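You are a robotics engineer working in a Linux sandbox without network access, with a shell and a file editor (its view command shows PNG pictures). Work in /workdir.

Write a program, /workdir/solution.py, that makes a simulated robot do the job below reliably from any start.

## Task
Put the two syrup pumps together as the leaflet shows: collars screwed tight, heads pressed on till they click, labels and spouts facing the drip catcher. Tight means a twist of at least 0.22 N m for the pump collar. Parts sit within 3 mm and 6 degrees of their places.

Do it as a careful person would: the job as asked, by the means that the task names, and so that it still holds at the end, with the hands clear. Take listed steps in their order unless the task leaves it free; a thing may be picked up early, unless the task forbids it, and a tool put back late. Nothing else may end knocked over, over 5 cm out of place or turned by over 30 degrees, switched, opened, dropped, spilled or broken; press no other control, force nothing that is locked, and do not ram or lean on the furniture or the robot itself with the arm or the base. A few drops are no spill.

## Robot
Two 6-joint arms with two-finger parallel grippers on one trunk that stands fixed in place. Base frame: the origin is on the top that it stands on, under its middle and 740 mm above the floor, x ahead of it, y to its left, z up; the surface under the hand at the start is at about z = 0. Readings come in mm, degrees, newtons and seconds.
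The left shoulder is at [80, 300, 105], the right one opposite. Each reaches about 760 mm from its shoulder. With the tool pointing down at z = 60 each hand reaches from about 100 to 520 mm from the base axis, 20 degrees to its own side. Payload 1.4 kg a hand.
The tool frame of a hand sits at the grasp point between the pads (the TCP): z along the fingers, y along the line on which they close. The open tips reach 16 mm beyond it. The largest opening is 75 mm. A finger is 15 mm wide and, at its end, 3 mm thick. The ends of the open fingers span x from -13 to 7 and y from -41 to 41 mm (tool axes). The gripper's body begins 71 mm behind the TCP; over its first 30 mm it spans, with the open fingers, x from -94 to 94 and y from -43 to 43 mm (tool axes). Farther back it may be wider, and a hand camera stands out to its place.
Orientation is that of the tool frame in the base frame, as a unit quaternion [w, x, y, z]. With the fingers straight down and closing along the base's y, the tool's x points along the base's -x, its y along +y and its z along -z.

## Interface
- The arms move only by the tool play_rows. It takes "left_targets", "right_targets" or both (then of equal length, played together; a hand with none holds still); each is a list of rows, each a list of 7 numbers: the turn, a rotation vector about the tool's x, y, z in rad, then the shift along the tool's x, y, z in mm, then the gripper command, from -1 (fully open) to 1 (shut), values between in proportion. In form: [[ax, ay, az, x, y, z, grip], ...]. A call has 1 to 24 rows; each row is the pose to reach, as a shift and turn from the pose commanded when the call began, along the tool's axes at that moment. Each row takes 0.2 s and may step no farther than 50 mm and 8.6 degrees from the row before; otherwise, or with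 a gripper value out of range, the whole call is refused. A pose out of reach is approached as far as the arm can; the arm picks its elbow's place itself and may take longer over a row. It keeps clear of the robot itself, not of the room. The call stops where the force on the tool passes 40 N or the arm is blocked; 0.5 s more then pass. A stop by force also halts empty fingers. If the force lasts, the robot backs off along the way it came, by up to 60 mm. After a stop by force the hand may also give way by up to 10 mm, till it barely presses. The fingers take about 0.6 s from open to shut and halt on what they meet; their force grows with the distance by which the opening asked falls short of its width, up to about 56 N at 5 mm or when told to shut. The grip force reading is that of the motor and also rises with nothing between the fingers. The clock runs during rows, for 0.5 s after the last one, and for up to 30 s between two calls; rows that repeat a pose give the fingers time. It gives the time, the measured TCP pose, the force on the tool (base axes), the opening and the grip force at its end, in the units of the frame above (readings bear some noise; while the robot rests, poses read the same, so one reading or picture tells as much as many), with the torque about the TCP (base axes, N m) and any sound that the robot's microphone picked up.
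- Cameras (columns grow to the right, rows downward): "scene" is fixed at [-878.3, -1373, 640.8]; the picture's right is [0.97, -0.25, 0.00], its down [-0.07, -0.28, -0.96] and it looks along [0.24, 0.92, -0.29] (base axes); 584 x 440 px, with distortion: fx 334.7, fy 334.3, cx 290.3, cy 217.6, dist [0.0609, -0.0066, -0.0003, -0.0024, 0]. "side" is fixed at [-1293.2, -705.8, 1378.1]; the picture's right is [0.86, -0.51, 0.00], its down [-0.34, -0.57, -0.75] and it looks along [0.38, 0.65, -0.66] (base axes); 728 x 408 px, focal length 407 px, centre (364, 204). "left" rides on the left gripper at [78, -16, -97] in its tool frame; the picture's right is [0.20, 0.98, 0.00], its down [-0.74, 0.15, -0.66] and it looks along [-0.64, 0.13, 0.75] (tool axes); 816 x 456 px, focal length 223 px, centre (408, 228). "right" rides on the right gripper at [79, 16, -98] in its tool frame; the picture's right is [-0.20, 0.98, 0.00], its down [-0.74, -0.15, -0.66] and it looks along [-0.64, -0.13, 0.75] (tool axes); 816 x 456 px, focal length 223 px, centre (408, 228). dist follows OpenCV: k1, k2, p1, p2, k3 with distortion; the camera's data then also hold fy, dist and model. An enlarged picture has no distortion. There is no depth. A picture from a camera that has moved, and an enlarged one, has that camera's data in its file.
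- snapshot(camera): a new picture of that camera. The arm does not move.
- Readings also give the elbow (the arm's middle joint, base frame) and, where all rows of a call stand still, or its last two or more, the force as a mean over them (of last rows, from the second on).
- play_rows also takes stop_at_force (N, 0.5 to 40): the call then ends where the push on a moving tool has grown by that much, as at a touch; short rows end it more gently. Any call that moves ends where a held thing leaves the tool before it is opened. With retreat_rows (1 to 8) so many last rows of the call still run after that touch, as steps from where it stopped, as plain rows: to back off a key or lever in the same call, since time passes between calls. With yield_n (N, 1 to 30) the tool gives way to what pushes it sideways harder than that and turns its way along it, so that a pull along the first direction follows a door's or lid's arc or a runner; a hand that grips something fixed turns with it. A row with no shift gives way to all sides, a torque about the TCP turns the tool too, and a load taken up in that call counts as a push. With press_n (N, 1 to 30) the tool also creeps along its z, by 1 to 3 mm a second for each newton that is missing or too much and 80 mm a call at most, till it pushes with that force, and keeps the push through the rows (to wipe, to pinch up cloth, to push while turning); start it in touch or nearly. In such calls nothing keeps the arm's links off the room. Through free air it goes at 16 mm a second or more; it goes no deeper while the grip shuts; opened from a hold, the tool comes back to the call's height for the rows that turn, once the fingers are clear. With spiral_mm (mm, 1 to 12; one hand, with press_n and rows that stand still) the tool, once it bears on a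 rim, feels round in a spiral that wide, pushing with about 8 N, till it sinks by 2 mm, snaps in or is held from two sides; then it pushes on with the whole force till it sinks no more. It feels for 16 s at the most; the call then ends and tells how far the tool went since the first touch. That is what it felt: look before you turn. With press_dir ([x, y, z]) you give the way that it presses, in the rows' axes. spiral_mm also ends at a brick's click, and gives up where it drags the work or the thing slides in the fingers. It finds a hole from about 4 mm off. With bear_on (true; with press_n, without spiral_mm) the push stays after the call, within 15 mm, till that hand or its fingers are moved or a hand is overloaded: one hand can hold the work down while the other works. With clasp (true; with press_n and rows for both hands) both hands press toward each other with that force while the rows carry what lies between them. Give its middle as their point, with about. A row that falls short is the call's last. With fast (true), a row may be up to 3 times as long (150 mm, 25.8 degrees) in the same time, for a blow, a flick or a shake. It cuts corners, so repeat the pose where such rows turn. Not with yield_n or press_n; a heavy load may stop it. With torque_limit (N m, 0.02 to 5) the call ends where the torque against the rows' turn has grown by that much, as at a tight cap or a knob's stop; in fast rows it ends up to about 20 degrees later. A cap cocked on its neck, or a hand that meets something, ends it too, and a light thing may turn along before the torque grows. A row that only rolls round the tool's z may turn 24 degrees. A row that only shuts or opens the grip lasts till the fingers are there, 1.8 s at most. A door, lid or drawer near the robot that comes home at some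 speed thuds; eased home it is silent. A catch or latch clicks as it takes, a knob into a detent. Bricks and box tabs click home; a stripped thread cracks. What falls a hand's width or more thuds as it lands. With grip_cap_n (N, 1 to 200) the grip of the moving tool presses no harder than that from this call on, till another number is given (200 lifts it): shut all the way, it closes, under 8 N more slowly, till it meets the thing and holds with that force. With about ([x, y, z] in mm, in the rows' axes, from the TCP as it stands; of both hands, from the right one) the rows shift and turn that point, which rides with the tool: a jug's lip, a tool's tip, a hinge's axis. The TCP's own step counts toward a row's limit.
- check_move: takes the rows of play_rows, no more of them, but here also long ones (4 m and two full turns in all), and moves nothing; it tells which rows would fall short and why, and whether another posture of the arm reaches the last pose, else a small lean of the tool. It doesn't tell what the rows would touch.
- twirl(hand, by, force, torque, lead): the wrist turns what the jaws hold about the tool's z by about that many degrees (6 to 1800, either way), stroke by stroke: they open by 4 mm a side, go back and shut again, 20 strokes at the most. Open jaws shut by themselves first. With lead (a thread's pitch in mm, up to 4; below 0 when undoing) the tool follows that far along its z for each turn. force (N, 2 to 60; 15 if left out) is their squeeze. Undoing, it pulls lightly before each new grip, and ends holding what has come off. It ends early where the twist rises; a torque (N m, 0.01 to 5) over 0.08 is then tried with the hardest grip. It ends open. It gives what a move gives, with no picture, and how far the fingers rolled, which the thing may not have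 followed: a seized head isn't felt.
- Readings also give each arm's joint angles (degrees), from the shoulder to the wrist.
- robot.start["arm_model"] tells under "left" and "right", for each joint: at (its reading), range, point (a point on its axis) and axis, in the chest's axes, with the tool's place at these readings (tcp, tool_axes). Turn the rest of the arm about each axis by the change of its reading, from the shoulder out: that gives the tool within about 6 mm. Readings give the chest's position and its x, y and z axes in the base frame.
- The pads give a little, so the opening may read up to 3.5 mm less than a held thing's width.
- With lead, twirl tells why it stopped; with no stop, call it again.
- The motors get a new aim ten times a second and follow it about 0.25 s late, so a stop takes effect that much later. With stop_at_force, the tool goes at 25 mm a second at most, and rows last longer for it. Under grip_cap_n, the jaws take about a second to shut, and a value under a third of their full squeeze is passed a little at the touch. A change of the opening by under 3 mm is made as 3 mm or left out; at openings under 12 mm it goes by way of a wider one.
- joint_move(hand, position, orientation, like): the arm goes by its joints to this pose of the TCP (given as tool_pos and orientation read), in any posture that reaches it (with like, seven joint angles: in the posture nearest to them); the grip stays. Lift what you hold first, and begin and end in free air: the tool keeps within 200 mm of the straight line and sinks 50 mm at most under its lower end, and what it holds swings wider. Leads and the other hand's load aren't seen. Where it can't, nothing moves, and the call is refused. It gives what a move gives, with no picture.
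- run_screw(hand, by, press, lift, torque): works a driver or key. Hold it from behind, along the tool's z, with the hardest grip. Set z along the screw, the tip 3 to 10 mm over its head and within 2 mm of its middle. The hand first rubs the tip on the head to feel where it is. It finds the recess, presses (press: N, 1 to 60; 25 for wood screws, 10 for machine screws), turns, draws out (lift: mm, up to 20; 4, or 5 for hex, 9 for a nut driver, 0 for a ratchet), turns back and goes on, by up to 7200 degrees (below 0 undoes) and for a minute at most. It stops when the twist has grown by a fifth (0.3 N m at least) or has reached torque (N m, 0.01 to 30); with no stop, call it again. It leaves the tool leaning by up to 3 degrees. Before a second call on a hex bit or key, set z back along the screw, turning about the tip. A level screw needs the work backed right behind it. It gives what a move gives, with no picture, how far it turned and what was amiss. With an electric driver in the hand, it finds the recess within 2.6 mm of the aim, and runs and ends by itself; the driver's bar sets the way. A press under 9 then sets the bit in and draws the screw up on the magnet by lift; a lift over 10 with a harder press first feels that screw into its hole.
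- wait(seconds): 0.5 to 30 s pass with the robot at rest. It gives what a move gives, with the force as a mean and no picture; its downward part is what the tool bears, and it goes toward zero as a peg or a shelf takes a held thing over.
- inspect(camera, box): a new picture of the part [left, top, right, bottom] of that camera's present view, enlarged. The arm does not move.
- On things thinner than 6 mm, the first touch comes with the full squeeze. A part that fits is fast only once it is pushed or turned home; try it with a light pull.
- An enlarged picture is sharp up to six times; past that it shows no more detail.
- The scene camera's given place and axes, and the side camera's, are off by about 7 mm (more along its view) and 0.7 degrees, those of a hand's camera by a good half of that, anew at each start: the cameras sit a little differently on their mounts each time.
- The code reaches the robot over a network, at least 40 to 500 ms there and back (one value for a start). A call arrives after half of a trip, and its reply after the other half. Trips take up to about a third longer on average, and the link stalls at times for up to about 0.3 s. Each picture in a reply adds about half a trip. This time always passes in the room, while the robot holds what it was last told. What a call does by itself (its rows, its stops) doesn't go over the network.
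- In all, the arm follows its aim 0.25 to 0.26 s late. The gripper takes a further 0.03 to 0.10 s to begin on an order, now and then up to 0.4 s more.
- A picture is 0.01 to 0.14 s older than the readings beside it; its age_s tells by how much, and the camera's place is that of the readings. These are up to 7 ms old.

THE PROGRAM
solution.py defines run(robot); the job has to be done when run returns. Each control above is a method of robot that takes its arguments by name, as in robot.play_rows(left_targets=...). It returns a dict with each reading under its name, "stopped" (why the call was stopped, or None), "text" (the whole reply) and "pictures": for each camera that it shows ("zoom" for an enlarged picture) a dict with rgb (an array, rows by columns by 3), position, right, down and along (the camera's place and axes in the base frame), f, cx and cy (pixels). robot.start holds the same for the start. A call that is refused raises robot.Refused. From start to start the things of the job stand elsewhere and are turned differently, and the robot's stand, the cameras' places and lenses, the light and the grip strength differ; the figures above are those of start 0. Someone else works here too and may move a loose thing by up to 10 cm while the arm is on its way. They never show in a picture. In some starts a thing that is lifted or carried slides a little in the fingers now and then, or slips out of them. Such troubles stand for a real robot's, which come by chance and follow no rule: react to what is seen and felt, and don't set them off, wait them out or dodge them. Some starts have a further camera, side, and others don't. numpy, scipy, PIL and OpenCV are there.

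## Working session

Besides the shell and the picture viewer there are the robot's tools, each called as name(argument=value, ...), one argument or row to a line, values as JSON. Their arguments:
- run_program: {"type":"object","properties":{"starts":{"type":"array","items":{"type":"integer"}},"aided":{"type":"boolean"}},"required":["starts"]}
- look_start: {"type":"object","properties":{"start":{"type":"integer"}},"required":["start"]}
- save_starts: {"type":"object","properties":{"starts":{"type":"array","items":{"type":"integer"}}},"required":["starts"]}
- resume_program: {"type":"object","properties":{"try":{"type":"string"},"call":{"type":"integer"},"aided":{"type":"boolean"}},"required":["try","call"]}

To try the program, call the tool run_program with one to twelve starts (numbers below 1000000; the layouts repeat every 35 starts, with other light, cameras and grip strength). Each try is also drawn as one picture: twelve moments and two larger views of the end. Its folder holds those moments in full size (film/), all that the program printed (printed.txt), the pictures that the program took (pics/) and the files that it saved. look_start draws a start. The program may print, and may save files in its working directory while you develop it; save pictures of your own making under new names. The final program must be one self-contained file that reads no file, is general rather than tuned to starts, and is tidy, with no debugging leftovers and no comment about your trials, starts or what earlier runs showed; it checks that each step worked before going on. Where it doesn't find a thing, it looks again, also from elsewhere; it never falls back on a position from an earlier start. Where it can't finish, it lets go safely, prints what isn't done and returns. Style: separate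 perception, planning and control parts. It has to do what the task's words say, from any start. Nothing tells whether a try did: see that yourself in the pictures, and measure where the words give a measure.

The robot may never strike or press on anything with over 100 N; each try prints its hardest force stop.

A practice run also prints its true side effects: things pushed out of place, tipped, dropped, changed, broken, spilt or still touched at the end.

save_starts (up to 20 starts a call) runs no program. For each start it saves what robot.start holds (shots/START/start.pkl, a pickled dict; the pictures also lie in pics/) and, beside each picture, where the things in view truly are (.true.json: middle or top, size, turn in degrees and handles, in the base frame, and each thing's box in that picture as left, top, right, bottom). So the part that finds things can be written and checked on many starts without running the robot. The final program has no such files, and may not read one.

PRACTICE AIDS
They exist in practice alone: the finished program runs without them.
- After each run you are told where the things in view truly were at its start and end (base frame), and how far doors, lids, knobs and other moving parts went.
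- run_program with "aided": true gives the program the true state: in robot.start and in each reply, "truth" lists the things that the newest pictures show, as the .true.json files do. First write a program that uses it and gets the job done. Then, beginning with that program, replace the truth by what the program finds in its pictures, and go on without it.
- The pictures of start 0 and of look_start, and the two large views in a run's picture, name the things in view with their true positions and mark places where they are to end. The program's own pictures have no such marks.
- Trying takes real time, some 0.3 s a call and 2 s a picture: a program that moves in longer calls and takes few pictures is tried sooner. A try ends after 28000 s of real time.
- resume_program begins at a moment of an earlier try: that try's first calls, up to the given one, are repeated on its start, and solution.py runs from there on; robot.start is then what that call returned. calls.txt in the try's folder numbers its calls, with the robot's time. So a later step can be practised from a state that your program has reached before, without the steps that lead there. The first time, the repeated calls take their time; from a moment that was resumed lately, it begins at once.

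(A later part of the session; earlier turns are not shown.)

run_program(
  starts=[157,159,175,176,177,178],
)

```text
start 157: the program ran to its end; ended at 1508 s after 812 calls; force stops 0; side effects: none; picture: runs/040_start157/film.png
truly, at the start (base frame, mm): syrup stand middle [400.0, 190.0, 24.0], turned 90.0 degrees; drip catcher middle [198.0, 171.0, 9.0], turned 15.0 degrees; brown sugar jar middle [419.0, 338.0, 67.0], turned -117.0 degrees; pump barrel middle [372.0, 427.0, 11.0], turned -98.0 degrees; pump spring middle [463.0, 486.0, 15.0], turned -22.0 degrees; pump plunger middle [207.0, 347.0, 46.0], turned -65.0 degrees; honey jar middle [151.0, -116.0, 67.0], turned -22.0 degrees; pump barrel middle [148.0, -6.0, 11.0], turned -134.0 degrees; pump spring middle [443.0, -150.0, 15.0], turned -23.0 degrees; pump plunger middle [277.0, -40.0, 46.0], turned -89.0 degrees; pump collar middle [316.0, 352.0, 16.0], turned -53.0 degrees; pump head middle [320.0, 517.0, 14.0], turned 88.0 degrees; pump collar middle [603.0, 28.0, 16.0], turned 110.0 degrees; pump head middle [520.0, -66.0, 14.0], turned 175.0 degrees; rice box cover middle [413.0, -350.0, 18.0], turned -90.0 degrees; long divider middle [281.0, -350.0, 24.0], turned -90.0 degrees
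truly, at the end (base frame, mm): syrup stand middle [400.0, 190.0, 24.0], turned 90.0 degrees; drip catcher middle [431.0, 189.0, 17.0], turned 90.0 degrees; brown sugar jar middle [371.0, 144.0, 75.0], turned 91.0 degrees; pump barrel middle [370.0, 235.0, 91.0], turned 139.0 degrees; pump plunger middle [207.0, 347.0, 46.0], turned -65.0 degrees; honey jar middle [370.0, 236.0, 75.0], turned 90.0 degrees; pump barrel middle [371.0, 145.0, 91.0], turned 121.0 degrees; pump plunger middle [277.0, -40.0, 46.0], turned -89.0 degrees; pump collar middle [316.0, 352.0, 16.0], turned -53.0 degrees; pump head middle [320.0, 517.0, 14.0], turned 88.0 degrees; pump collar middle [603.0, 28.0, 16.0], turned 110.0 degrees; pump head middle [520.0, -66.0, 14.0], turned 175.0 degrees; short divider middle [245.0, -350.0, 24.0], turned -90.0 degrees; short divider middle [209.0, -350.0, 24.0], turned -90.0 degrees; long divider middle [281.0, -350.0, 24.0], turned -90.0 degrees
Setback: the stand isn't where it was.
Setback: the stand isn't where it was.
Setback: the honey jar isn't where it was.
Setback: the spring isn't in its barrel.
Setback: no spring can be found.
Setback: no spring can be found.
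Setback: there is no way to bring the spring to its place.
Setback: there is no way to bring the spring to its place.
Setback: there is no way to bring the spring to its place.
Setback: there is no way to bring the spring to its place.
Setback: there is no way to bring the spring to its place.
Not done: fit the spring of the honey jar; fit the plunger of the brown jar; fit the plunger of the honey jar; fit the collar of the brown jar; tighten the collar of the brown jar; fit the collar of the honey jar; tighten the collar of the honey jar; fit the head of the brown jar; fit the head of the honey jar; set the head of the brown jar right; set the head of the honey jar right; take the hands clear.

start 159: the program ran to its end; ended at 181 s after 84 calls; force stops 0; side effects: none; picture: runs/040_start159/film.png
truly, at the start (base frame, mm): syrup stand middle [405.0, 106.0, 24.0], turned -94.0 degrees; drip catcher middle [107.0, 68.0, 9.0], turned 102.0 degrees; brown sugar jar middle [205.0, 378.0, 67.0], turned -157.0 degrees; pump barrel middle [286.0, 498.0, 11.0], turned 142.0 degrees; pump spring middle [404.0, 280.0, 15.0], turned -121.0 degrees; pump plunger middle [295.0, 302.0, 46.0], turned -90.0 degrees; honey jar middle [377.0, -77.0, 67.0], turned 2.0 degrees; pump barrel middle [590.0, -56.0, 11.0], turned 179.0 degrees; pump spring middle [357.0, -221.0, 15.0], turned 111.0 degrees; pump plunger middle [248.0, -70.0, 46.0], turned -89.0 degrees; pump collar middle [448.0, 423.0, 16.0], turned -47.0 degrees; pump collar middle [275.0, 59.0, 16.0], turned 48.0 degrees; pump head middle [288.0, 147.0, 14.0], turned 171.0 degrees; parts drainer middle [295.0, 330.0, 24.0], turned -90.0 degrees; rice box cover middle [413.0, -450.0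, 18.0], turned -90.0 degrees; leaflet middle [604.0, 280.0, 133.0], turned -90.0 degrees
truly, at the end (base frame, mm): syrup stand middle [405.0, 106.0, 24.0], turned -94.0 degrees; drip catcher middle [356.0, 108.0, 21.0], turned 86.0 degrees; brown sugar jar middle [205.0, 378.0, 67.0], turned -157.0 degrees; pump barrel middle [286.0, 498.0, 11.0], turned 142.0 degrees; pump spring middle [404.0, 280.0, 15.0], turned -121.0 degrees; pump plunger middle [295.0, 302.0, 46.0], turned -90.0 degrees; honey jar middle [377.0, -77.0, 67.0], turned 2.0 degrees; pump barrel middle [590.0, -56.0, 11.0], turned 179.0 degrees; pump plunger middle [248.0, -70.0, 46.0], turned -89.0 degrees; pump collar middle [448.0, 423.0, 16.0], turned -47.0 degrees; pump collar middle [275.0, 59.0, 16.0], turned 48.0 degrees; pump head middle [288.0, 147.0, 14.0], turned 171.0 degrees; short divider middle [209.0, -450.0, 24.0], turned -90.0 degrees; short divider middle [245.0, -450.0, 24.0], turned -90.0 degrees
Setback: the catcher lies otherwise than planned for.
Setback: there is no room to push the catcher.
Setback: there is no room to push the catcher.
Setback: there is no room to push the catcher.
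Setback: there is no room to push the catcher.
Setback: there is no room to push the catcher.
Setback: there is no room to push the catcher.
Setback: there is no room to push the catcher.
Setback: there is no room to push the catcher.
Not done: put the drip catcher in its tray; fit the brown jar; fit the honey jar; fit the barrel of the brown jar; fit the barrel of the honey jar; fit the spring of the brown jar; fit the spring of the honey jar; fit the plunger of the brown jar; fit the plunger of the honey jar; fit the collar of the brown jar; tighten the collar of the brown jar; fit the collar of the honey jar; tighten the collar of the honey jar; fit the head of the brown jar; fit the head of the honey jar; set the head of the brown jar right; set the head of the honey jar right; take the hands clear.

start 175: the program ran to its end; ended at 260 s after 139 calls; force stops 0; side effects: none; picture: runs/040_start175/film.png
truly, at the start (base frame, mm): syrup stand middle [319.0, 16.0, 24.0], turned -95.0 degrees; drip catcher middle [195.0, 30.0, 9.0], turned -90.0 degrees; brown sugar jar middle [358.0, 180.0, 67.0], turned 85.0 degrees; pump barrel middle [145.0, 167.0, 11.0], turned -90.0 degrees; pump spring middle [339.0, 267.0, 15.0], turned 7.0 degrees; pump plunger middle [238.0, 285.0, 46.0], turned -84.0 degrees; honey jar middle [545.0, -31.0, 67.0], turned -38.0 degrees; pump barrel middle [187.0, -313.0, 11.0], turned 109.0 degrees; pump plunger middle [290.0, -187.0, 46.0], turned -83.0 degrees; pump collar middle [30.0, 138.0, 16.0], turned 128.0 degrees; pump head middle [270.0, 194.0, 14.0], turned -111.0 degrees; pump collar middle [127.0, 34.0, 16.0], turned -169.0 degrees; pump head middle [404.0, -179.0, 14.0], turned 84.0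 degrees; leaflet middle [532.0, 250.0, 133.0], turned -89.0 degrees; parts drainer middle [294.0, -215.0, 24.0], turned -83.0 degrees; parts drainer middle [235.0, 313.0, 24.0], turned -84.0 degrees
truly, at the end (base frame, mm): syrup stand middle [319.0, 16.0, 24.0], turned -95.0 degrees; drip catcher middle [267.0, 21.0, 22.0], turned -95.0 degrees; brown sugar jar middle [358.0, 180.0, 67.0], turned 85.0 degrees; pump barrel middle [145.0, 167.0, 11.0], turned -90.0 degrees; pump plunger middle [238.0, 285.0, 46.0], turned -84.0 degrees; honey jar middle [545.0, -31.0, 67.0], turned -38.0 degrees; pump barrel middle [187.0, -313.0, 11.0], turned 109.0 degrees; pump plunger middle [290.0, -187.0, 46.0], turned -83.0 degrees; pump collar middle [30.0, 138.0, 16.0], turned 128.0 degrees; pump head middle [270.0, 194.0, 14.0], turned -111.0 degrees; pump collar middle [127.0, 34.0, 16.0], turned -169.0 degrees; pump head middle [404.0, -179.0, 14.0], turned 84.0 degrees; long divider middle [231.0, -500.0, 24.0], turned -90.0 degrees; short divider middle [195.0, -500.0, 24.0], turned -90.0 degrees; short divider middle [159.0, -500.0, 24.0], turned -90.0 degrees; divider stand middle [195.0, -500.0, 9.0], turned -90.0 degrees
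Setback: the catcher slipped out of the fingers.
Setback: the fingers don't get down beside the catcher.
Setback: the stand isn't where it was.
Setback: there is no way to bring the catcher to its place.
Setback: there is no way to bring the catcher to its place.
Setback: there is no way to bring the catcher to its place.
Setback: there is no way to bring the catcher to its place.
Setback: there is no way to bring the catcher to its place.
Setback: there is no way to bring the catcher to its place.
Not done: put the drip catcher in its tray; fit the brown jar; fit the honey jar; fit the barrel of the brown jar; fit the barrel of the honey jar; fit the spring of the brown jar; fit the spring of the honey jar; fit the plunger of the brown jar; fit the plunger of the honey jar; fit the collar of the brown jar; tighten the collar of the brown jar; fit the collar of the honey jar; tighten the collar of the honey jar; fit the head of the brown jar; fit the head of the honey jar; set the head of the brown jar right; set the head of the honey jar right; take the hands clear.

start 176: the program ran to its end; ended at 165 s after 78 calls; force stops 0; side effects: none; picture: runs/040_start176/film.png
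truly, at the start (base frame, mm): syrup stand middle [500.0, -159.0, 24.0], turned 9.0 degrees; drip catcher middle [287.0, -76.0, 9.0], turned 170.0 degrees; brown sugar jar middle [173.0, 96.0, 67.0], turned -126.0 degrees; pump barrel middle [347.0, 237.0, 14.0], turned 91.0 degrees; pump spring middle [364.0, 24.0, 15.0], turned 170.0 degrees; pump plunger middle [307.0, 218.0, 46.0], turned -85.0 degrees; honey jar middle [483.0, -324.0, 67.0], turned 110.0 degrees; pump barrel middle [188.0, -190.0, 11.0], turned -50.0 degrees; pump spring middle [370.0, -222.0, 15.0], turned -3.0 degrees; pump plunger middle [295.0, -242.0, 46.0], turned -90.0 degrees; pump collar middle [402.0, 312.0, 16.0], turned 72.0 degrees; pump head middle [205.0, 360.0, 14.0], turned 173.0 degrees; pump collar middle [366.0, -309.0, 16.0], turned -176.0 degrees; pump head middle [399.0, 115.0, 14.0], turned 40.0 degrees; parts drainer middle [295.0, -270.0, 24.0], turned -90.0 degrees; parts drainer middle [305.0, 246.0, 24.0], turned -85.0 degrees
truly, at the end (base frame, mm): syrup stand middle [500.0, -159.0, 24.0], turned 9.0 degrees; drip catcher middle [508.0, -207.0, 21.0], turned -171.0 degrees; brown sugar jar middle [173.0, 96.0, 67.0], turned -126.0 degrees; pump barrel middle [347.0, 237.0, 14.0], turned 91.0 degrees; pump spring middle [364.0, 24.0, 15.0], turned 170.0 degrees; pump plunger middle [307.0, 218.0, 46.0], turned -85.0 degrees; honey jar middle [483.0, -324.0, 67.0], turned 110.0 degrees; pump barrel middle [188.0, -190.0, 11.0], turned -50.0 degrees; pump spring middle [370.0, -222.0, 15.0], turned -3.0 degrees; pump plunger middle [295.0, -242.0, 46.0], turned -90.0 degrees; pump collar middle [402.0, 312.0, 16.0], turned 72.0 degrees; pump head middle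 [205.0, 360.0, 14.0], turned 173.0 degrees; pump collar middle [366.0, -309.0, 16.0], turned -176.0 degrees; pump head middle [399.0, 115.0, 14.0], turned 40.0 degrees; short divider middle [209.0, -550.0, 24.0], turned -90.0 degrees; short divider middle [245.0, -550.0, 24.0], turned -90.0 degrees
Setback: there is no room to push the catcher.
Setback: there is no room to push the catcher.
Setback: there is no room to push the catcher.
Setback: there is no room to push the catcher.
Setback: there is no room to push the catcher.
Setback: there is no room to push the catcher.
Setback: there is no room to push the catcher.
Setback: there is no room to push the catcher.
Setback: there is no room to push the catcher.
Not done: put the drip catcher in its tray; fit the brown jar; fit the honey jar; fit the barrel of the brown jar; fit the barrel of the honey jar; fit the spring of the brown jar; fit the spring of the honey jar; fit the plunger of the brown jar; fit the plunger of the honey jar; fit the collar of the brown jar; tighten the collar of the brown jar; fit the collar of the honey jar; tighten the collar of the honey jar; fit the head of the brown jar; fit the head of the honey jar; set the head of the brown jar right; set the head of the honey jar right; take the hands clear.

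start 177: the program ran to its end; ended at 2392 s after 1424 calls; force stops 0; side effects: none; picture: runs/040_start177/film.png
truly, at the start (base frame, mm): syrup stand middle [380.0, -29.0, 24.0], turned -87.0 degrees; drip catcher middle [112.0, -49.0, 9.0], turned -87.0 degrees; brown sugar jar middle [407.0, 130.0, 67.0], turned 164.0 degrees; pump barrel middle [278.0, 212.0, 14.0], turned -61.0 degrees; pump spring middle [216.0, 98.0, 15.0], turned -7.0 degrees; pump plunger middle [320.0, 198.0, 46.0], turned -92.0 degrees; honey jar middle [503.0, -178.0, 67.0], turned -176.0 degrees; pump barrel middle [208.0, -223.0, 14.0], turned -95.0 degrees; pump spring middle [339.0, -199.0, 15.0], turned 175.0 degrees; pump plunger middle [262.0, -271.0, 46.0], turned -84.0 degrees; pump collar middle [434.0, 325.0, 16.0], turned -74.0 degrees; pump head middle [271.0, 31.0, 14.0], turned 167.0 degrees; pump collar middle [626.0, -171.0, 16.0], turned 7.0 degrees; pump head middle [423.0, -320.0, 14.0], turned 70.0 degrees; parts drainer middle [321.0, 226.0, 24.0], turned -92.0 degrees; parts drainer middle [264.0, -299.0, 24.0], turned -84.0 degrees
truly, at the end (base frame, mm): syrup stand middle [380.0, -29.0, 24.0], turned -87.0 degrees; drip catcher middle [349.0, -31.0, 17.0], turned -87.0 degrees; brown sugar jar middle [408.0, 18.0, 75.0], turned -89.0 degrees; pump barrel middle [407.0, 18.0, 90.0], turned 113.0 degrees; pump plunger middle [407.0, 17.0, 159.0], turned -78.0 degrees; honey jar middle [411.0, -73.0, 75.0], turned -87.0 degrees; pump barrel middle [411.0, -73.0, 91.0], turned 160.0 degrees; pump plunger middle [410.0, -74.0, 160.0], turned -124.0 degrees; pump collar middle [408.0, 18.0, 146.0], turned 39.0 degrees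; pump head middle [271.0, 31.0, 14.0], turned 167.0 degrees; pump collar middle [474.0, 20.0, 16.0], turned 122.0 degrees; pump head middle [423.0, -320.0, 14.0], turned 70.0 degrees; short divider middle [245.0, -550.0, 24.0], turned -90.0 degrees; short divider middle [209.0, -550.0, 24.0], turned -90.0 degrees; long divider middle [281.0, -550.0, 24.0], turned -90.0 degrees; divider stand middle [245.0, -550.0, 9.0], turned -90.0 degrees
Setback: no stand can be found.
Setback: no stand can be found.
Setback: no stand can be found.
Setback: no stand can be found.
Setback: the stand isn't where it was.
Setback: the stand isn't where it was.
Setback: the brown jar didn't stay where it was put.
Setback: the collar isn't on its seat.
Setback: there is no way to bring the collar to its place.
Setback: there is no way to bring the collar to its place.
Setback: there is no way to bring the collar to its place.
Setback: there is no way to bring the collar to its place.
Setback: there is no way to bring the collar to its place.
Setback: there is no way to bring the collar to its place.
Setback: there is no way to bring the collar to its place.
Setback: there is no way to bring the collar to its place.
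Setback: there is no way to bring the collar to its place.
Not done: fit the collar of the honey jar; tighten the collar of the honey jar; fit the head of the brown jar; fit the head of the honey jar; set the head of the brown jar right; set the head of the honey jar right; take the hands clear.

start 178: the program ran to its end; ended at 166 s after 74 calls; force stops 0; side effects: none; picture: runs/040_start178/film.png
truly, at the start (base frame, mm): syrup stand middle [376.0, -27.0, 24.0], turned -92.0 degrees; drip catcher middle [177.0, 72.0, 9.0], turned 178.0 degrees; brown sugar jar middle [164.0, 210.0, 67.0], turned -69.0 degrees; pump barrel middle [376.0, 260.0, 11.0], turned -21.0 degrees; honey jar middle [543.0, -102.0, 67.0], turned -50.0 degrees; pump barrel middle [125.0, -129.0, 11.0], turned 166.0 degrees; pump plunger middle [307.0, -231.0, 46.0], turned -85.0 degrees; pump collar middle [424.0, 123.0, 16.0], turned -90.0 degrees; pump head middle [182.0, 334.0, 14.0], turned 121.0 degrees; pump collar middle [453.0, -173.0, 16.0], turned 172.0 degrees; pump head middle [183.0, -246.0, 14.0], turned -93.0 degrees; parts drainer middle [310.0, -259.0, 24.0], turned -85.0 degrees; parts drainer middle [295.0, 230.0, 24.0], turned -90.0 degrees; leaflet middle [604.0, 180.0, 133.0], turned -90.0 degrees; rice box cover middle [413.0, -550.0, 18.0], turned -90.0 degrees; long divider middle [281.0, -550.0, 24.0], turned -90.0 degrees
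truly, at the end (base frame, mm): syrup stand middle [376.0, -27.0, 24.0], turned -92.0 degrees; drip catcher middle [328.0, -25.0, 21.0], turned -92.0 degrees; brown sugar jar middle [164.0, 210.0, 67.0], turned -69.0 degrees; pump barrel middle [376.0, 260.0, 11.0], turned -21.0 degrees; pump spring middle [233.0, -25.0, 15.0], turned -27.0 degrees; pump plunger middle [295.0, 202.0, 46.0], turned -90.0 degrees; honey jar middle [543.0, -102.0, 67.0], turned -50.0 degrees; pump barrel middle [125.0, -129.0, 11.0], turned 166.0 degrees; pump plunger middle [307.0, -231.0, 46.0], turned -85.0 degrees; pump collar middle [424.0, 123.0, 16.0], turned -90.0 degrees; pump head middle [182.0, 334.0, 14.0], turned 121.0 degrees; pump collar middle [453.0, -173.0, 16.0], turned 172.0 degrees; pump head middle [183.0, -246.0, 14.0], turned -93.0 degrees; short divider middle [209.0, -550.0, 24.0], turned -90.0 degrees; short divider middle [245.0, -550.0, 24.0], turned -90.0 degrees; long divider middle [281.0, -550.0, 24.0], turned -90.0 degrees
Setback: there is no room to push the catcher.
Setback: there is no room to push the catcher.
Setback: there is no room to push the catcher.
Setback: there is no room to push the catcher.
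Setback: there is no room to push the catcher.
Setback: there is no room to push the catcher.
Setback: there is no room to push the catcher.
Setback: there is no room to push the catcher.
Setback: there is no room to push the catcher.
Not done: put the drip catcher in its tray; fit the brown jar; fit the honey jar; fit the barrel of the brown jar; fit the barrel of the honey jar; fit the spring of the brown jar; fit the spring of the honey jar; fit the plunger of the brown jar; fit the plunger of the honey jar; fit the collar of the brown jar; tighten the collar of the brown jar; fit the collar of the honey jar; tighten the collar of the honey jar; fit the head of the brown jar; fit the head of the honey jar; set the head of the brown jar right; set the head of the honey jar right; take the hands clear.
```

```bash
cd /workdir && cat > lg.sh <<'E'
#!/bin/bash
# lg.sh run from to [width]
awk -v a=$2 -v b=$3 '$1 ~ /^[0-9]+$/ && $2 ~ /^t/ && $1>=a && $1<=b' runs/$1/notes.txt | grep -v "  lower\|  shove\|  turn\|  press\|CHECKPOINT\|SOUND" | sed 's/  */ /g; s/ t[0-9]* / /; s/Traceback.*//; s/measure/m/' | cut -c1-${4:-105}
E
chmod +x lg.sh; ./lg.sh 040_start175 40 140; echo; ./lg.sh 040_start159 40 60
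```

```text
40 found leaflet s1.41 lean 0 at [536.7 240.1 135.1]
40 found leaflet s0.99 lean 0 at [ 419.2 -712.8 134.5]
40 found brown jar s1.50 lean 0 at [360.3 175.7 67.9]
40 found honey jar s1.80 lean 0 at [542.6 -43. 66.9]
40 found drainer s1.19 lean 0 at [ 282.4 -221.6 18.6]
40 found drainer s1.08 lean 0 at [240.8 311.3 23.5]
40 found stand s0.95 lean 0 at [315.8 11.3 22.9]
40 found catcher s1.07 lean 1 at [191.8 29.6 7.5]
40 found barrel s0.93 lean 85 at [146.9 169.6 12.9]
40 found barrel s0.81 lean 84 at [ 171.1 -316.7 8.8]
40 found plunger s1.01 lean 0 at [244. 283.8 46.7]
40 found plunger s1.00 lean 0 at [ 280.6 -192.7 44.4]
40 found collar s0.78 lean 0 at [124.4 36.2 17.1]
40 found collar s0.75 lean 0 at [ 23.9 147.5 13. ]
40 found head s1.03 lean 1 at [272.8 192.5 13.9]
40 found head s0.99 lean 0 at [ 396. -188.4 11.3]
40 found spring s1.37 lean 0 at [343.7 263.2 15.3]
40 found spring s1.01 lean 0 at [ 75.5 -56.9 12.1]
40 label brown jar [3.3 0. 1. 0.8] [0. 0. 0. 0.]
40 label honey jar [0. 0. 3.5 3.7] [0. 0. 0.1 3.3]
40 survey missing []
40 STEP 1 put the drip catcher in its tray
40 catcher at -3.7 -93.4 -9.0 yaw -175.8
40 move catcher left tilt 10 final True
43 #0 m catcher s0.90 n291 d[-0.8 0. 0.8 2. -0.7 2.8] at [193.8 28.9 2.8]
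43 #1 TAKEN catcher s0.90 n291 d[-0.8 0. 0.8 2. -0.7 2.8] at [193.8 28.9 2.8]
46 #2 m catcher s0.87 n279 d[-0.3 -0. -0. 0.2 -0.4 -0.2] at [193.9 28.6 2.6]
46 #3 TAKEN catcher s0.87 n279 d[-0.3 -0. -0. 0.2 -0.4 -0.2] at [193.9 28.6 2.6]
48 gripped 53.6 of 53.2 miss 0.7
49 SETBACK the catcher slipped out of the fingers* rise), 8.0)
61 doubted []
61 found catcher s1.01 lean 1 at [188.8 33.6 7.1]
63 #4 m catcher s0.83 n273 d[-0.4 -0.2 -0.1 -0.5 -2.5 3.3] at [188.3 31.1 2.4]
63 #5 TAKEN catcher s0.83 n273 d[-0.4 -0.2 -0.1 -0.5 -2.5 3.3] at [188.3 31.1 2.4]
63 searched around [193.1 29.4]: missing []
63 STEP 1 put the drip catcher in its tray
63 catcher at -4.6 -97.0 -6.7 yaw -174.6
63 move catcher right tilt 10 final True
66 #6 m catcher s0.90 n327 d[-0.7 -0. 0.1 0.3 -4. -3.6] at [188.6 27. -1.2]
66 #7 TAKEN catcher s0.90 n327 d[-0.7 -0. 0.1 0.3 -4. -3.6] at [188.6 27. -1.2]
70 #8 m catcher s0.86 n276 d[-0.1 0. -0. -0.7 -0.6 0.1] at [187.9 26.4 -1.1]
70 #9 TAKEN catcher s0.86 n276 d[-0.1 0. -0. -0.7 -0.6 0.1] at [187.9 26.4 -1.1]
74 gripped 53.6 of 53.2 miss 1.4
76 #10 held catcher s0.82 n264 d[-0. -0.1 -0.3 -0.1 0.2 -0.2] at [185.8 25.1 16.2]
76 #11 TAKEN catcher s0.82 n264 d[-0. -0.1 -0.3 -0.1 0.2 -0.2] at [185.8 25.1 16.2]
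78 #12 held catcher s0.78 n264 d[0.1 0. 0. 0.3 0.2 0.2] at [259.1 23. 40.2]
78 #13 TAKEN catcher s0.78 n264 d[0.1 0. 0. 0.3 0.2 0.2] at [259.1 23. 40.2]
79 #14 m stand s0.74 n153 d[-0. -0.6 -0.1 -3.2 -4.6 -1.6] at [312.6 6.7 -1.6]
84 #15 held catcher s0.78 n263 d[-0. -0.1 0.1 0.1 -0.3 -0.1] at [262.2 12.1 33.5]
84 #16 TAKEN catcher s0.78 n263 d[-0. -0.1 0.1 0.1 -0.3 -0.1] at [262.2 12.1 33.5]
85 #17 m stand s0.74 n132 d[ 0. -0.1 0.1 0.1 -0.4 1.2] at [312.8 6.4 -0.4]
101 SHIFTED by [ 28.8 -18.7 0. ]
101 catcher at -0.0 -18.8 7.6 yaw -180.0
104 #18 m stand s0.14 n158 d[-0. 0.1 1.5 -4. 4.9 0.2] at [337.5 -7.5 -0.1]
104 #19 m stand s0.33 n141 d[-0. 0.1 0.2 -5.2 16. 0.6] at [336.4 3.6 0.2]
113 SETBACK the fingers don't get down beside the catcher
118 STEP 1 put the drip catcher in its tray
118 catcher at -0.0 -18.8 7.6 yaw -180.0
121 #20 m stand s0.13 n171 d[-0. 0.2 1.4 0.8 2.1 2. ] at [342.3 -10.3 1.6]
121 #21 m stand s0.29 n146 d[ 0.5 1. 2.2 -3.4 16.8 0.1] at [337.8 4.6 -0.3]
121 SETBACK the stand isn't where it was
130 doubted ['catcher']
130 found stand s0.79 lean 0 at [316.5 11.9 20.3]
130 found catcher s1.02 lean 11 at [264.3 19.8 23. ]
132 #22 m catcher s0.85 n313 d[-0.3 0.3 -0. 1.9 -0.5 0.3] at [264.6 19.4 15.4]
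132 #23 TAKEN catcher s0.85 n313 d[-0.3 0.3 -0. 1.9 -0.5 0.3] at [264.6 19.4 15.4]
132 searched around [341.5 -12.4]: missing []
132 STEP 1 put the drip catcher in its tray
132 catcher at -0.8 -20.7 11.1 yaw 0.9
133 #24 m catcher s0.85 n313 d[-0. 0.1 0. -0. -0. 0.1] at [264.6 19.4 15.5]
133 #25 TAKEN catcher s0.85 n313 d[-0. 0.1 0. -0. -0. 0.1] at [264.6 19.4 15.5]
133 SETBACK there is no way to bring the catcher to its place ~~~~~~~~~~~~~~~~^^^^^^^^^^^^^^^^
133 STEP 1 put the drip catcher in its tray
133 catcher at -0.8 -20.7 11.2 yaw 0.9
134 #26 m catcher s0.86 n313 d[ 0. -0. -0. 0. 0. -0.] at [264.6 19.4 15.4]
134 #27 TAKEN catcher s0.86 n313 d[ 0. -0. -0. 0. 0. -0.] at [264.6 19.4 15.4]
134 SETBACK there is no way to bring the catcher to its place ~~~~~~~~~~~~~~~~^^^^^^^^^^^^^^^^
134 STEP 1 put the drip catcher in its tray
134 catcher at -0.8 -20.7 11.1 yaw 0.9
135 #28 m catcher s0.86 n313 d[-0. -0. -0. -0. -0. 0.] at [264.6 19.4 15.5]
135 #29 TAKEN catcher s0.86 n313 d[-0. -0. -0. -0. -0. 0.] at [264.6 19.4 15.5]
135 SETBACK there is no way to bring the catcher to its place ~~~~~~~~~~~~~~~~^^^^^^^^^^^^^^^^
135 STEP 1 put the drip catcher in its tray
135 catcher at -0.8 -20.7 11.2 yaw 0.8
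136 #30 m catcher s0.86 n313 d[-0. -0. 0. -0. -0. 0.] at [264.6 19.4 15.5]
136 #31 TAKEN catcher s0.86 n313 d[-0. -0. 0. -0. -0. 0.] at [264.6 19.4 15.5]
136 SETBACK there is no way to bring the catcher to its place ~~~~~~~~~~~~~~~~^^^^^^^^^^^^^^^^
136 STEP 1 put the drip catcher in its tray
136 catcher at -0.8 -20.7 11.2 yaw 0.9
137 #32 m catcher s0.86 n313 d[ 0. 0. -0. 0. 0. -0.] at [264.6 19.4 15.4]
137 #33 TAKEN catcher s0.86 n313 d[ 0. 0. -0. 0. 0. -0.] at [264.6 19.4 15.4]
137 SETBACK there is no way to bring the catcher to its place ~~~~~~~~~~~~~~~~^^^^^^^^^^^^^^^^
137 STEP 1 put the drip catcher in its tray
137 catcher at -0.8 -20.7 11.1 yaw 0.8
138 #34 m catcher s0.85 n313 d[-0. -0. 0. 0. -0. 0.] at [264.6 19.4 15.5]
138 #35 TAKEN catcher s0.85 n313 d[-0. -0. 0. 0. -0. 0.] at [264.6 19.4 15.5]
138 SETBACK there is no way to bring the catcher to its place ~~~~~~~~~~~~~~~~^^^^^^^^^^^^^^^^
139 cpu 101

40 found leaflet s1.75 lean 0 at [613. 280.1 133.5]
40 found leaflet s1.62 lean 0 at [ 611.2 -766.8 133.1]
40 found brown jar s1.90 lean 0 at [213.2 378.2 67.3]
40 found honey jar s1.84 lean 0 at [385.9 -77.6 66.3]
40 found drainer s1.31 lean 0 at [303.8 330.4 22.4]
40 found drainer s1.21 lean 0 at [257. -98.6 21.9]
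40 found stand s1.23 lean 0 at [413.9 105.3 22.5]
40 found catcher s1.24 lean 0 at [114. 67.8 5.5]
40 found barrel s1.18 lean 90 at [295.1 498.7 11.5]
40 found barrel s1.07 lean 85 at [600.1 -56.8 11.5]
40 found plunger s1.23 lean 0 at [303.8 302. 46.2]
40 found plunger s1.10 lean 0 at [256.6 -70.8 45.8]
40 found collar s1.27 lean 0 at [457.7 423.4 16.1]
40 found collar s1.12 lean 0 at [283.9 59.2 15.6]
40 found head s1.19 lean 0 at [296.4 146.4 13.4]
40 found head s1.13 lean 1 at [200.1 187.9 13.2]
40 found spring s1.63 lean 0 at [412.7 280.4 15.3]
40 found spring s1.45 lean 0 at [ 365.7 -222.5 15.2]
40 label brown jar [4. 1.3 0.9 0.8] [0. 0. 0.9 0. ]
40 label honey jar [3. 2.5 1.3 0. ] [0. 0. 1.1 0. ]
40 survey missing []
40 STEP 1 put the drip catcher in its tray
40 catcher at 55.2 -265.5 -7.9 yaw -164.6
40 move catcher left tilt 10 final True
43 #0 m catcher s0.93 n299 d[ 0.2 -0. -0. 1.4 0.6 0.3] at [115.5 68.5 0.3]
43 #1 TAKEN catcher s0.93 n299 d[ 0.2 -0. -0. 1.4 0.6 0.3] at [115.5 68.5 0.3]
47 #2 m catcher s0.50 n299 d[-0. -0.1 -0.6 -0.5 0.4 -0.3] at [115. 68.8 0.1]
47 #3 m catcher s0.50 n299 d[-0. -0.2 -0.6 -0.6 0.5 -0.1] at [114.9 69. 0.2]
47 #4 TAKEN catcher s0.92 n227 d[ -0.1 -0.1 -0.7 13.9 -72.2 -0.2] at [129.4 -3.8 0.1]
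47 SETBACK the catcher lies otherwise than planned for.pose @ ON_RIM), final=True, spare=9), self.shunned
48 STEP 1 put the drip catcher in its tray
48 catcher at 125.7 -245.9 -7.7 yaw -165.4
48 move catcher right tilt 20 final True
52 #5 m catcher s0.94 n297 d[ 0.2 0.1 -0.1 -0.2 -0.8 0.8] at [129.2 -4.6 0.9]
52 #6 TAKEN catcher s0.94 n297 d[ 0.2 0.1 -0.1 -0.2 -0.8 0.8] at [129.2 -4.6 0.9]
55 #7 m catcher s0.92 n296 d[ 0.1 0. -0.1 -0. -0. -0.1] at [129.2 -4.6 0.8]
55 #8 TAKEN catcher s0.92 n296 d[ 0.1 0. -0.1 -0. -0. -0.1] at [129.2 -4.6 0.8]
57 gripped 53.5 of 53.2 miss 1.1
59 #9 held catcher s0.90 n292 d[ 0.1 -0.1 0.1 0. -0.4 -0.8] at [128. -8.2 20.7]
59 #10 TAKEN catcher s0.90 n292 d[ 0.1 -0.1 0.1 0. -0.4 -0.8] at [128. -8.2 20.7]
59 draw in [59. 41.3 0. ] of [72. 0. 0.] rise 10
```

```bash
cd /workdir && ls && wc -l src/*.py && cat build.sh
```

```text
arm1.py
ba0.py
ba1.py
bias.py
body1.py
body2.py
body3.py
body4.py
body5.py
build.sh
calls.py
coil0.py
coil1.py
contacts.py
dbg1.py
dbg2.py
dbg3.py
design.py
dev.py
devlog.py
dims.py
edge.py
edit.py
ev.sh
exp1.py
exp10.py
exp11.py
exp12.py
exp13.py
exp14.py
exp15.py
exp16.py
exp17.py
exp18.py
exp19.py
exp2.py
exp20.py
exp3.py
exp4.py
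exp5.py
exp6.py
exp7.py
exp8.py
exp9.py
fit1.py
gr1.py
gr2.py
gr3.py
gr4.py
gr5.py
ho.py
ho2.py
kin0.py
lab.py
lg.sh
mkreplay.py
mock.py
mont.py
nt.sh
old
pics
pl.py
refit.py
res.sh
riv.py
runs
sb.sh
shapefit.py
shots
show.py
solution.py
src
stale.py
start0
stats.py
summ.py
t.py
t1.py
t2.py
t3.py
tfind.py
tplan.py
tr.py
tw.py
unused.py
   203 src/a_geometry.py
   307 src/b_shapes.py
   236 src/c_calibration.py
   196 src/d_fitting.py
   199 src/e_finding.py
   274 src/f_scene.py
   182 src/g_paths.py
   407 src/h_grasps.py
   207 src/k_arm.py
   218 src/l_rig.py
   207 src/m_skills.py
   139 src/n_fitting.py
   292 src/o_job.py
  3067 total
#!/bin/bash
# usage: build.sh [extra dev files]; without any, the note(...) lines are stripped
cd /workdir; python3 - "$@" <<'P'
import glob,sys,re
s='\n\n'.join(open(f).read() for f in sorted(glob.glob('src/[a-z]_*.py')))
if not sys.argv[1:]: s=re.sub(r'^ *note\(.*\n','',s,flags=re.M)
for f in sys.argv[1:]: s+='\n'+open(f).read()
open('solution.py','w').write(s);compile(s,'solution.py','exec')
P
```

```bash
cd /workdir && cat src/o_job.py
```

```text
# ======================================================================================
# The job
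# ======================================================================================

ATTEMPTS = 9
FITTINGS = {
    "jar": Fitting(entry=40, release=0, rest=0, slack=5),
    "barrel": Fitting(entry=134, release=35, rest=16.3, slack=12, over=("jar",), guide=60),
    "spring": Fitting(entry=149, release=137, rest=81.3, slack=5, over=("jar", "barrel"), spare=10),
    "plunger": Fitting(entry=149, release=114.2, rest=114.2, slack=12, over=("jar", "barrel")),
    "collar": Fitting(entry=189, release=129, rest=129, slack=5, over=("jar", "barrel", "plunger"), guide=27),
    "head": Fitting(entry=189, release=185, rest=185, slack=3, over=("jar", "collar", "plunger"), clicks=True),
}


@dataclass
class Pump:
    """One pump: its jar's kind, that jar's socket on the stand, and the parts fitted so far with their heights."""
    jar: str
    socket: np.ndarray
    parts: dict = field(default_factory=dict)
    heights: dict = field(default_factory=dict)
    clicked: bool = False

    def kind(self, role):
        return self.jar if role == "jar" else role

    def add(self, role, thing, seat, height):
        thing.pose, thing.fitted = seat @ shift(z=height), True
        self.parts[role], self.heights[role] = thing, height

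    def remove(self, role):
        self.parts.pop(role).fitted = False


class Job:
    """The steps of the leaflet. Each one can be taken up again after a setback, and ends with a check."""

    def __init__(self, robot):
        self.rig = Rig(robot)
        self.scene, self.shunned, self.attempt = self.rig.scene, [], 0
        self.pumps = [Pump(jar, shift(x, SOCKET_Y, STAND_FLOOR)) for jar, x in zip(JARS, (-SOCKET_X, SOCKET_X))]

    def steps(self):
        steps = [("look over the table", self.rig.survey), ("put the drip catcher in its tray", self.fit_catcher)]
        for role, pump in itertools.product(FITTINGS, self.pumps):
            steps.append((f"fit the {pump.kind(role)}" + f" of the {pump.jar}" * (role != "jar"), partial(self.fit, pump, role)))
            if role == "collar":
                steps.append((f"tighten the collar of the {pump.jar}", partial(self.tighten, pump)))
        steps += [(f"set the head of the {pump.jar} right", partial(self.set_head, pump)) for pump in self.pumps]
        return steps + [("take the hands clear", self.park)]

    def run(self):
        steps = self.steps()
        while steps and self.persist(steps[0][1]):
            steps.pop(0)
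        if steps:
            self.persist(self.park)
            print("Not done: " + "; ".join(name for name, _ in steps) + ".")
        else:
            print("Both pumps are assembled.")

    def persist(self, step):
        """Tries a step till it works, and sets things in order after each setback; tells whether it worked."""
        self.shunned, mislaid = [], []
        for attempt in range(ATTEMPTS):
            self.attempt = attempt
            try:
                if attempt:
                    self.free_hands()
                while mislaid:
                    self.rig.search_around(mislaid.pop())
                step()
                return True
            except Setback as setback:
                print(f"Setback: {setback}.")
                note('SETBACK %s' % setback + _tb.format_exc()[-700:])
                if isinstance(setback, Mislaid):
                    mislaid.append(setback.thing)
        return False

    def free_hands(self):
        for arm in sorted(self.rig.arms.values(), key=lambda arm: arm.held is not None):
            if arm.held and not arm.held.fitted:
                put_aside(self.rig, self.rig.free_arm(arm.hand))
            elif arm.grip > 0:
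                release(arm)
            self.rig.withdraw(arm)

    def park(self):
        self.free_hands()
        for arm in self.rig.arms.values():
            self.rig.park(arm)

    def loose(self, kind):
        """The things of a kind that aren't fitted yet; the table is searched again if none is known."""
        for searched in range(2):
            things = [thing for thing in self.scene.of(kind) if not thing.fitted]
            if things:
                return things
            if not searched:
                self.rig.search_everywhere(4)
        raise Setback(f"no {kind} can be found")

    @property
    def stand(self):
        return self.loose("stand")[0]

    def fit_catcher(self):
        """Lays the catcher on the tray's rim, where the fingers have room, and pushes it till it drops in."""
        stand, catcher = self.stand, self.loose("catcher")[0]
        for _ in range(5):
            local = inverse(stand.pose @ IN_TRAY) @ catcher.pose
            (x, y, z), askew = local[:3, 3], abs(wrap(yaw_of(local), 180))
            note('catcher at %.1f %.1f %.1f yaw %.1f' % (x, y, z, yaw_of(local)))
            if abs(x) < 3 and abs(y) < 4 and z < 2.3 and askew < 3:
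                catcher.fitted = True
                return
            if abs(x) > 65 or not -30 < y < 6 or askew > 12 or catcher.is_tumbled:
                self.lay_catcher(stand, catcher)
                continue
            if abs(x) > 2.5 and y > -5:
                on_top = IN_TRAY @ upright(x, y - 5, z + BAR_TOP + 3, 90 * np.sign(x))
                shove(self.rig, catcher, stand, on_top, abs(x), press=4.0)
            else:
                in_front = shift(x, TRAY_Y + y + catcher.shape.low[1] - SHOVE_GAP, TRAY_RIM + 3)
                shove(self.rig, catcher, stand, in_front, abs(y) + SHOVE_GAP - 5)
            self.find_catcher(stand, catcher)
        raise Setback("the catcher doesn't drop into its tray")

    def find_catcher(self, stand, catcher):
        """Measures the catcher, in the tray or still on its rim, from far enough in front for both its ends to show."""
        guesses, best = (IN_TRAY, inverse(stand.pose) @ catcher.pose), Fit(catcher.pose, 0.0, 0)
        for azimuth in (-90, -45, -135):
            arm = self.rig.look_at(apply(stand.pose, (0, TRAY_Y, 35)), self.scene.others(stand, catcher), distance=240.0,
                                   facing=stand.pose[:3, :3] @ turn(2, azimuth)[:, 0], elevations=(45, 80))
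            if arm:
                find_stand(self.rig, arm, stand)
            for guess in guesses if arm else ():
                catcher.pose = stand.pose @ guess
                best = max(best, self.rig.measure(arm, catcher, 4.0, 2.0, 2.5), key=lambda fit: (fit.shown, fit.support))
            catcher.pose = best.pose
            if best.shown and best.support > GRILLE_SUPPORT:
                return
        if not best.shown:
            raise Mislaid(catcher, "the catcher isn't in its tray")

    def lay_catcher(self, stand, catcher):
        arm, goal = bring(self.rig, catcher, Place(plumb(stand.pose @ ON_RIM), final=True, spare=9), self.shunned)
        on_rim = inverse(plumb(stand.pose)) @ goal
        for gap in (20, 10):
            self.rig.measure_held(arm)
            find_stand(self.rig, arm, stand)
            goal = plumb(stand.pose) @ on_rim
            arm.settle(moved(goal, UP * gap) @ inverse(arm.load))
        arm.lower(moved(goal, UP * -3) @ inverse(arm.load), 1.5, steered=5)
        release(arm, 9)
        catcher.pose = goal
        self.rig.withdraw(arm)

    def seat(self, pump):
        """The frame at the foot of a pump, as far as it is known."""
        socket = self.stand.pose @ pump.socket
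        return upright(*(pump.parts["jar"].pose if pump.parts else socket)[:3, 3], yaw_of(socket))

    def locate(self, pump, roles, arm):
        """The frame at the foot of a pump, with its axis through the top of the last of some parts as an arm sees it."""
        if not roles:
            find_stand(self.rig, arm, self.stand)
        seat, spread, fits = self.seat(pump), 2.0, []
        for role in roles:
            part, height = pump.parts[role], pump.heights[role]
            part.pose = upright(*seat[:2, 3], seat[2, 3] + height, yaw_of(part.pose))
            fits.append(self.rig.measure(arm, part, spread, 2.0, 0.7))
            if fits[-1].shown:
                top = apply(part.pose, UP * part.shape.high[2])
                seat, spread = upright(*top - UP * (part.shape.high[2] + height), yaw_of(seat)), 0.7
        if fits and all(fit.refuted for fit in fits):
            raise Mislaid(self.stand, f"the {pump.jar} isn't where it was")
        return seat

    def fit(self, pump, role):
        in_doubt = role in pump.parts
        if not in_doubt:
            self.place(pump, role)
        self.check(pump, role, in_doubt)

    def place(self, pump, role):
        """Fetches a part and puts it onto its seat. One that slips right over its seat may have fallen into it."""
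        fitting, seat = FITTINGS[role], self.seat(pump)
        things = sorted(self.loose(pump.kind(role)), key=lambda thing: norm(thing.middle - seat[:3, 3]))
        thing = things[self.attempt // 3 % len(things)]
        arm, goal = bring(self.rig, thing, fitting.place(seat), self.shunned)
        try:
            seat = insert(self.rig, arm, goal, partial(self.locate, pump, fitting.over), fitting)
        except Mislaid as setback:
            if setback.thing is thing:
                pump.add(role, thing, seat, fitting.rest)
            raise
        pump.clicked = fitting.clicks
        release(arm, fitting.spare)
        pump.add(role, thing, seat, HEAD_HOME if pump.clicked else fitting.rest)
        self.rig.withdraw(arm)

    def check(self, pump, role, in_doubt):
        """Makes sure that a part rests on its seat; one that doesn't counts as loose again."""
        thing, fitting, seat = pump.parts[role], FITTINGS[role], self.seat(pump)
        if role == "spring":
            return self.check_spring(pump, in_doubt)
        fit = self.rig.confirm(thing, 1.5, 3.0, 1.5)
        error = difference(thing.pose, seat @ shift(z=pump.heights[role]))
        note('rests %s %s' % (thing.kind, error))
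        if not fit.shown and (in_doubt or fit.refuted):
            pump.remove(role)
            raise Mislaid(thing, f"the {thing.kind} isn't on its seat")
        if norm(error[3:5]) > 6 or error[5] > max(fitting.slack, 5) and role != "head":
            pump.remove(role)
            raise Setback(f"the {thing.kind} hasn't gone all the way in")
        if role == "jar":
            self.check_label(pump)

    def check_spring(self, pump, in_doubt):
        """Looks down the barrel's bore for the spring."""
        barrel, spring = pump.parts["barrel"], pump.parts["spring"]
        for _ in range(3):
            arm = self.rig.look_at(apply(self.seat(pump), UP * 152), [], distance=130.0, elevations=(84, 90))
            if arm:
                self.locate(pump, ("barrel",), arm)
                in_doubt = bore_is_empty(barrel, self.rig.close_up(arm, barrel.points, 10.0))
            if not in_doubt:
                return
        pump.remove("spring")
        raise Mislaid(spring, "the spring isn't in its barrel")

    def check_label(self, pump):
        jar = pump.parts["jar"]
        jar.label_known = False
        self.rig.read_label(jar)
        if abs(wrap(yaw_of(jar.pose) - yaw_of(self.stand.pose))) > 45:
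            pump.remove("jar")
            raise Setback(f"the label of the {jar.kind} doesn't face the catcher")

    def tighten(self, pump):
        collar, jar = pump.parts["collar"], pump.parts["jar"]
        screw(self.rig, collar, jar, self.shunned)
        self.rig.confirm(collar, 1.0, 3.0, 1.0)
        self.rig.confirm(jar, 1.5)
        pump.heights["collar"] = collar.pose[2, 3] - jar.pose[2, 3]
        note('tight at %.1f jar %.1f' % (pump.heights["collar"], wrap(yaw_of(jar.pose) - yaw_of(self.stand.pose))))
        if abs(wrap(yaw_of(jar.pose) - yaw_of(self.stand.pose))) > 3.5:
            self.follow_stand(pump)
        if pump.heights["collar"] > COLLAR_TIGHT + 2:
            raise Setback("the collar binds before the end of its thread")

    def follow_stand(self, pump):
        """Measures the stand anew from the front, after it has turned along with a pump's jar."""
        stand, measured = self.stand, [(part, part.pose) for part in pump.parts.values()]
        self.scene.move(stand, plumb(pump.parts["jar"].pose) @ inverse(pump.socket))
        arm = self.rig.look_at(apply(stand.pose, (0, TRAY_Y, 40)), self.scene.of("leaflet"),
                               facing=-stand.pose[:3, 1], distance=200.0)
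        if arm:
            self.rig.measure(arm, stand)
        for part, frame in measured:
            part.pose = frame

    def set_head(self, pump):
        """Sees to it that a head has clicked and that its spout points at the catcher."""
        head = pump.parts["head"]
        for _ in range(3):
            if not self.rig.confirm(head, 1.5, 3.0, 1.0).shown:
                raise Mislaid(head, "the head isn't where it was")
            seat = upright(*head.pose[:2, 3], self.seat(pump)[2, 3], yaw_of(self.stand.pose))
            note('head %s' % difference(head.pose, seat))
            if pump.clicked and abs(wrap(yaw_of(head.pose) - yaw_of(seat))) < 3:
                return
            move = Planner(self.scene, self.rig.models, head).nudge(upright(*head.pose[:3, 3], yaw_of(seat)), self.shunned)
            if move is None:
                raise Setback("there is no room to take hold of the head")
            self.shunned.append(move)
            arm = take(self.rig, head, move)
            self.rig.measure_held(arm)
            arm.settle(upright(*head.pose[:3, 3], yaw_of(seat)) @ inverse(arm.load), 0.6)
            if not pump.clicked:
                arm.clicked = False
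                pump.clicked = press_home(arm, seat)
            release(arm)
            self.rig.withdraw(arm)
        raise Setback("the head doesn't click and face the catcher")


def run(robot):
    Job(robot).run()
```

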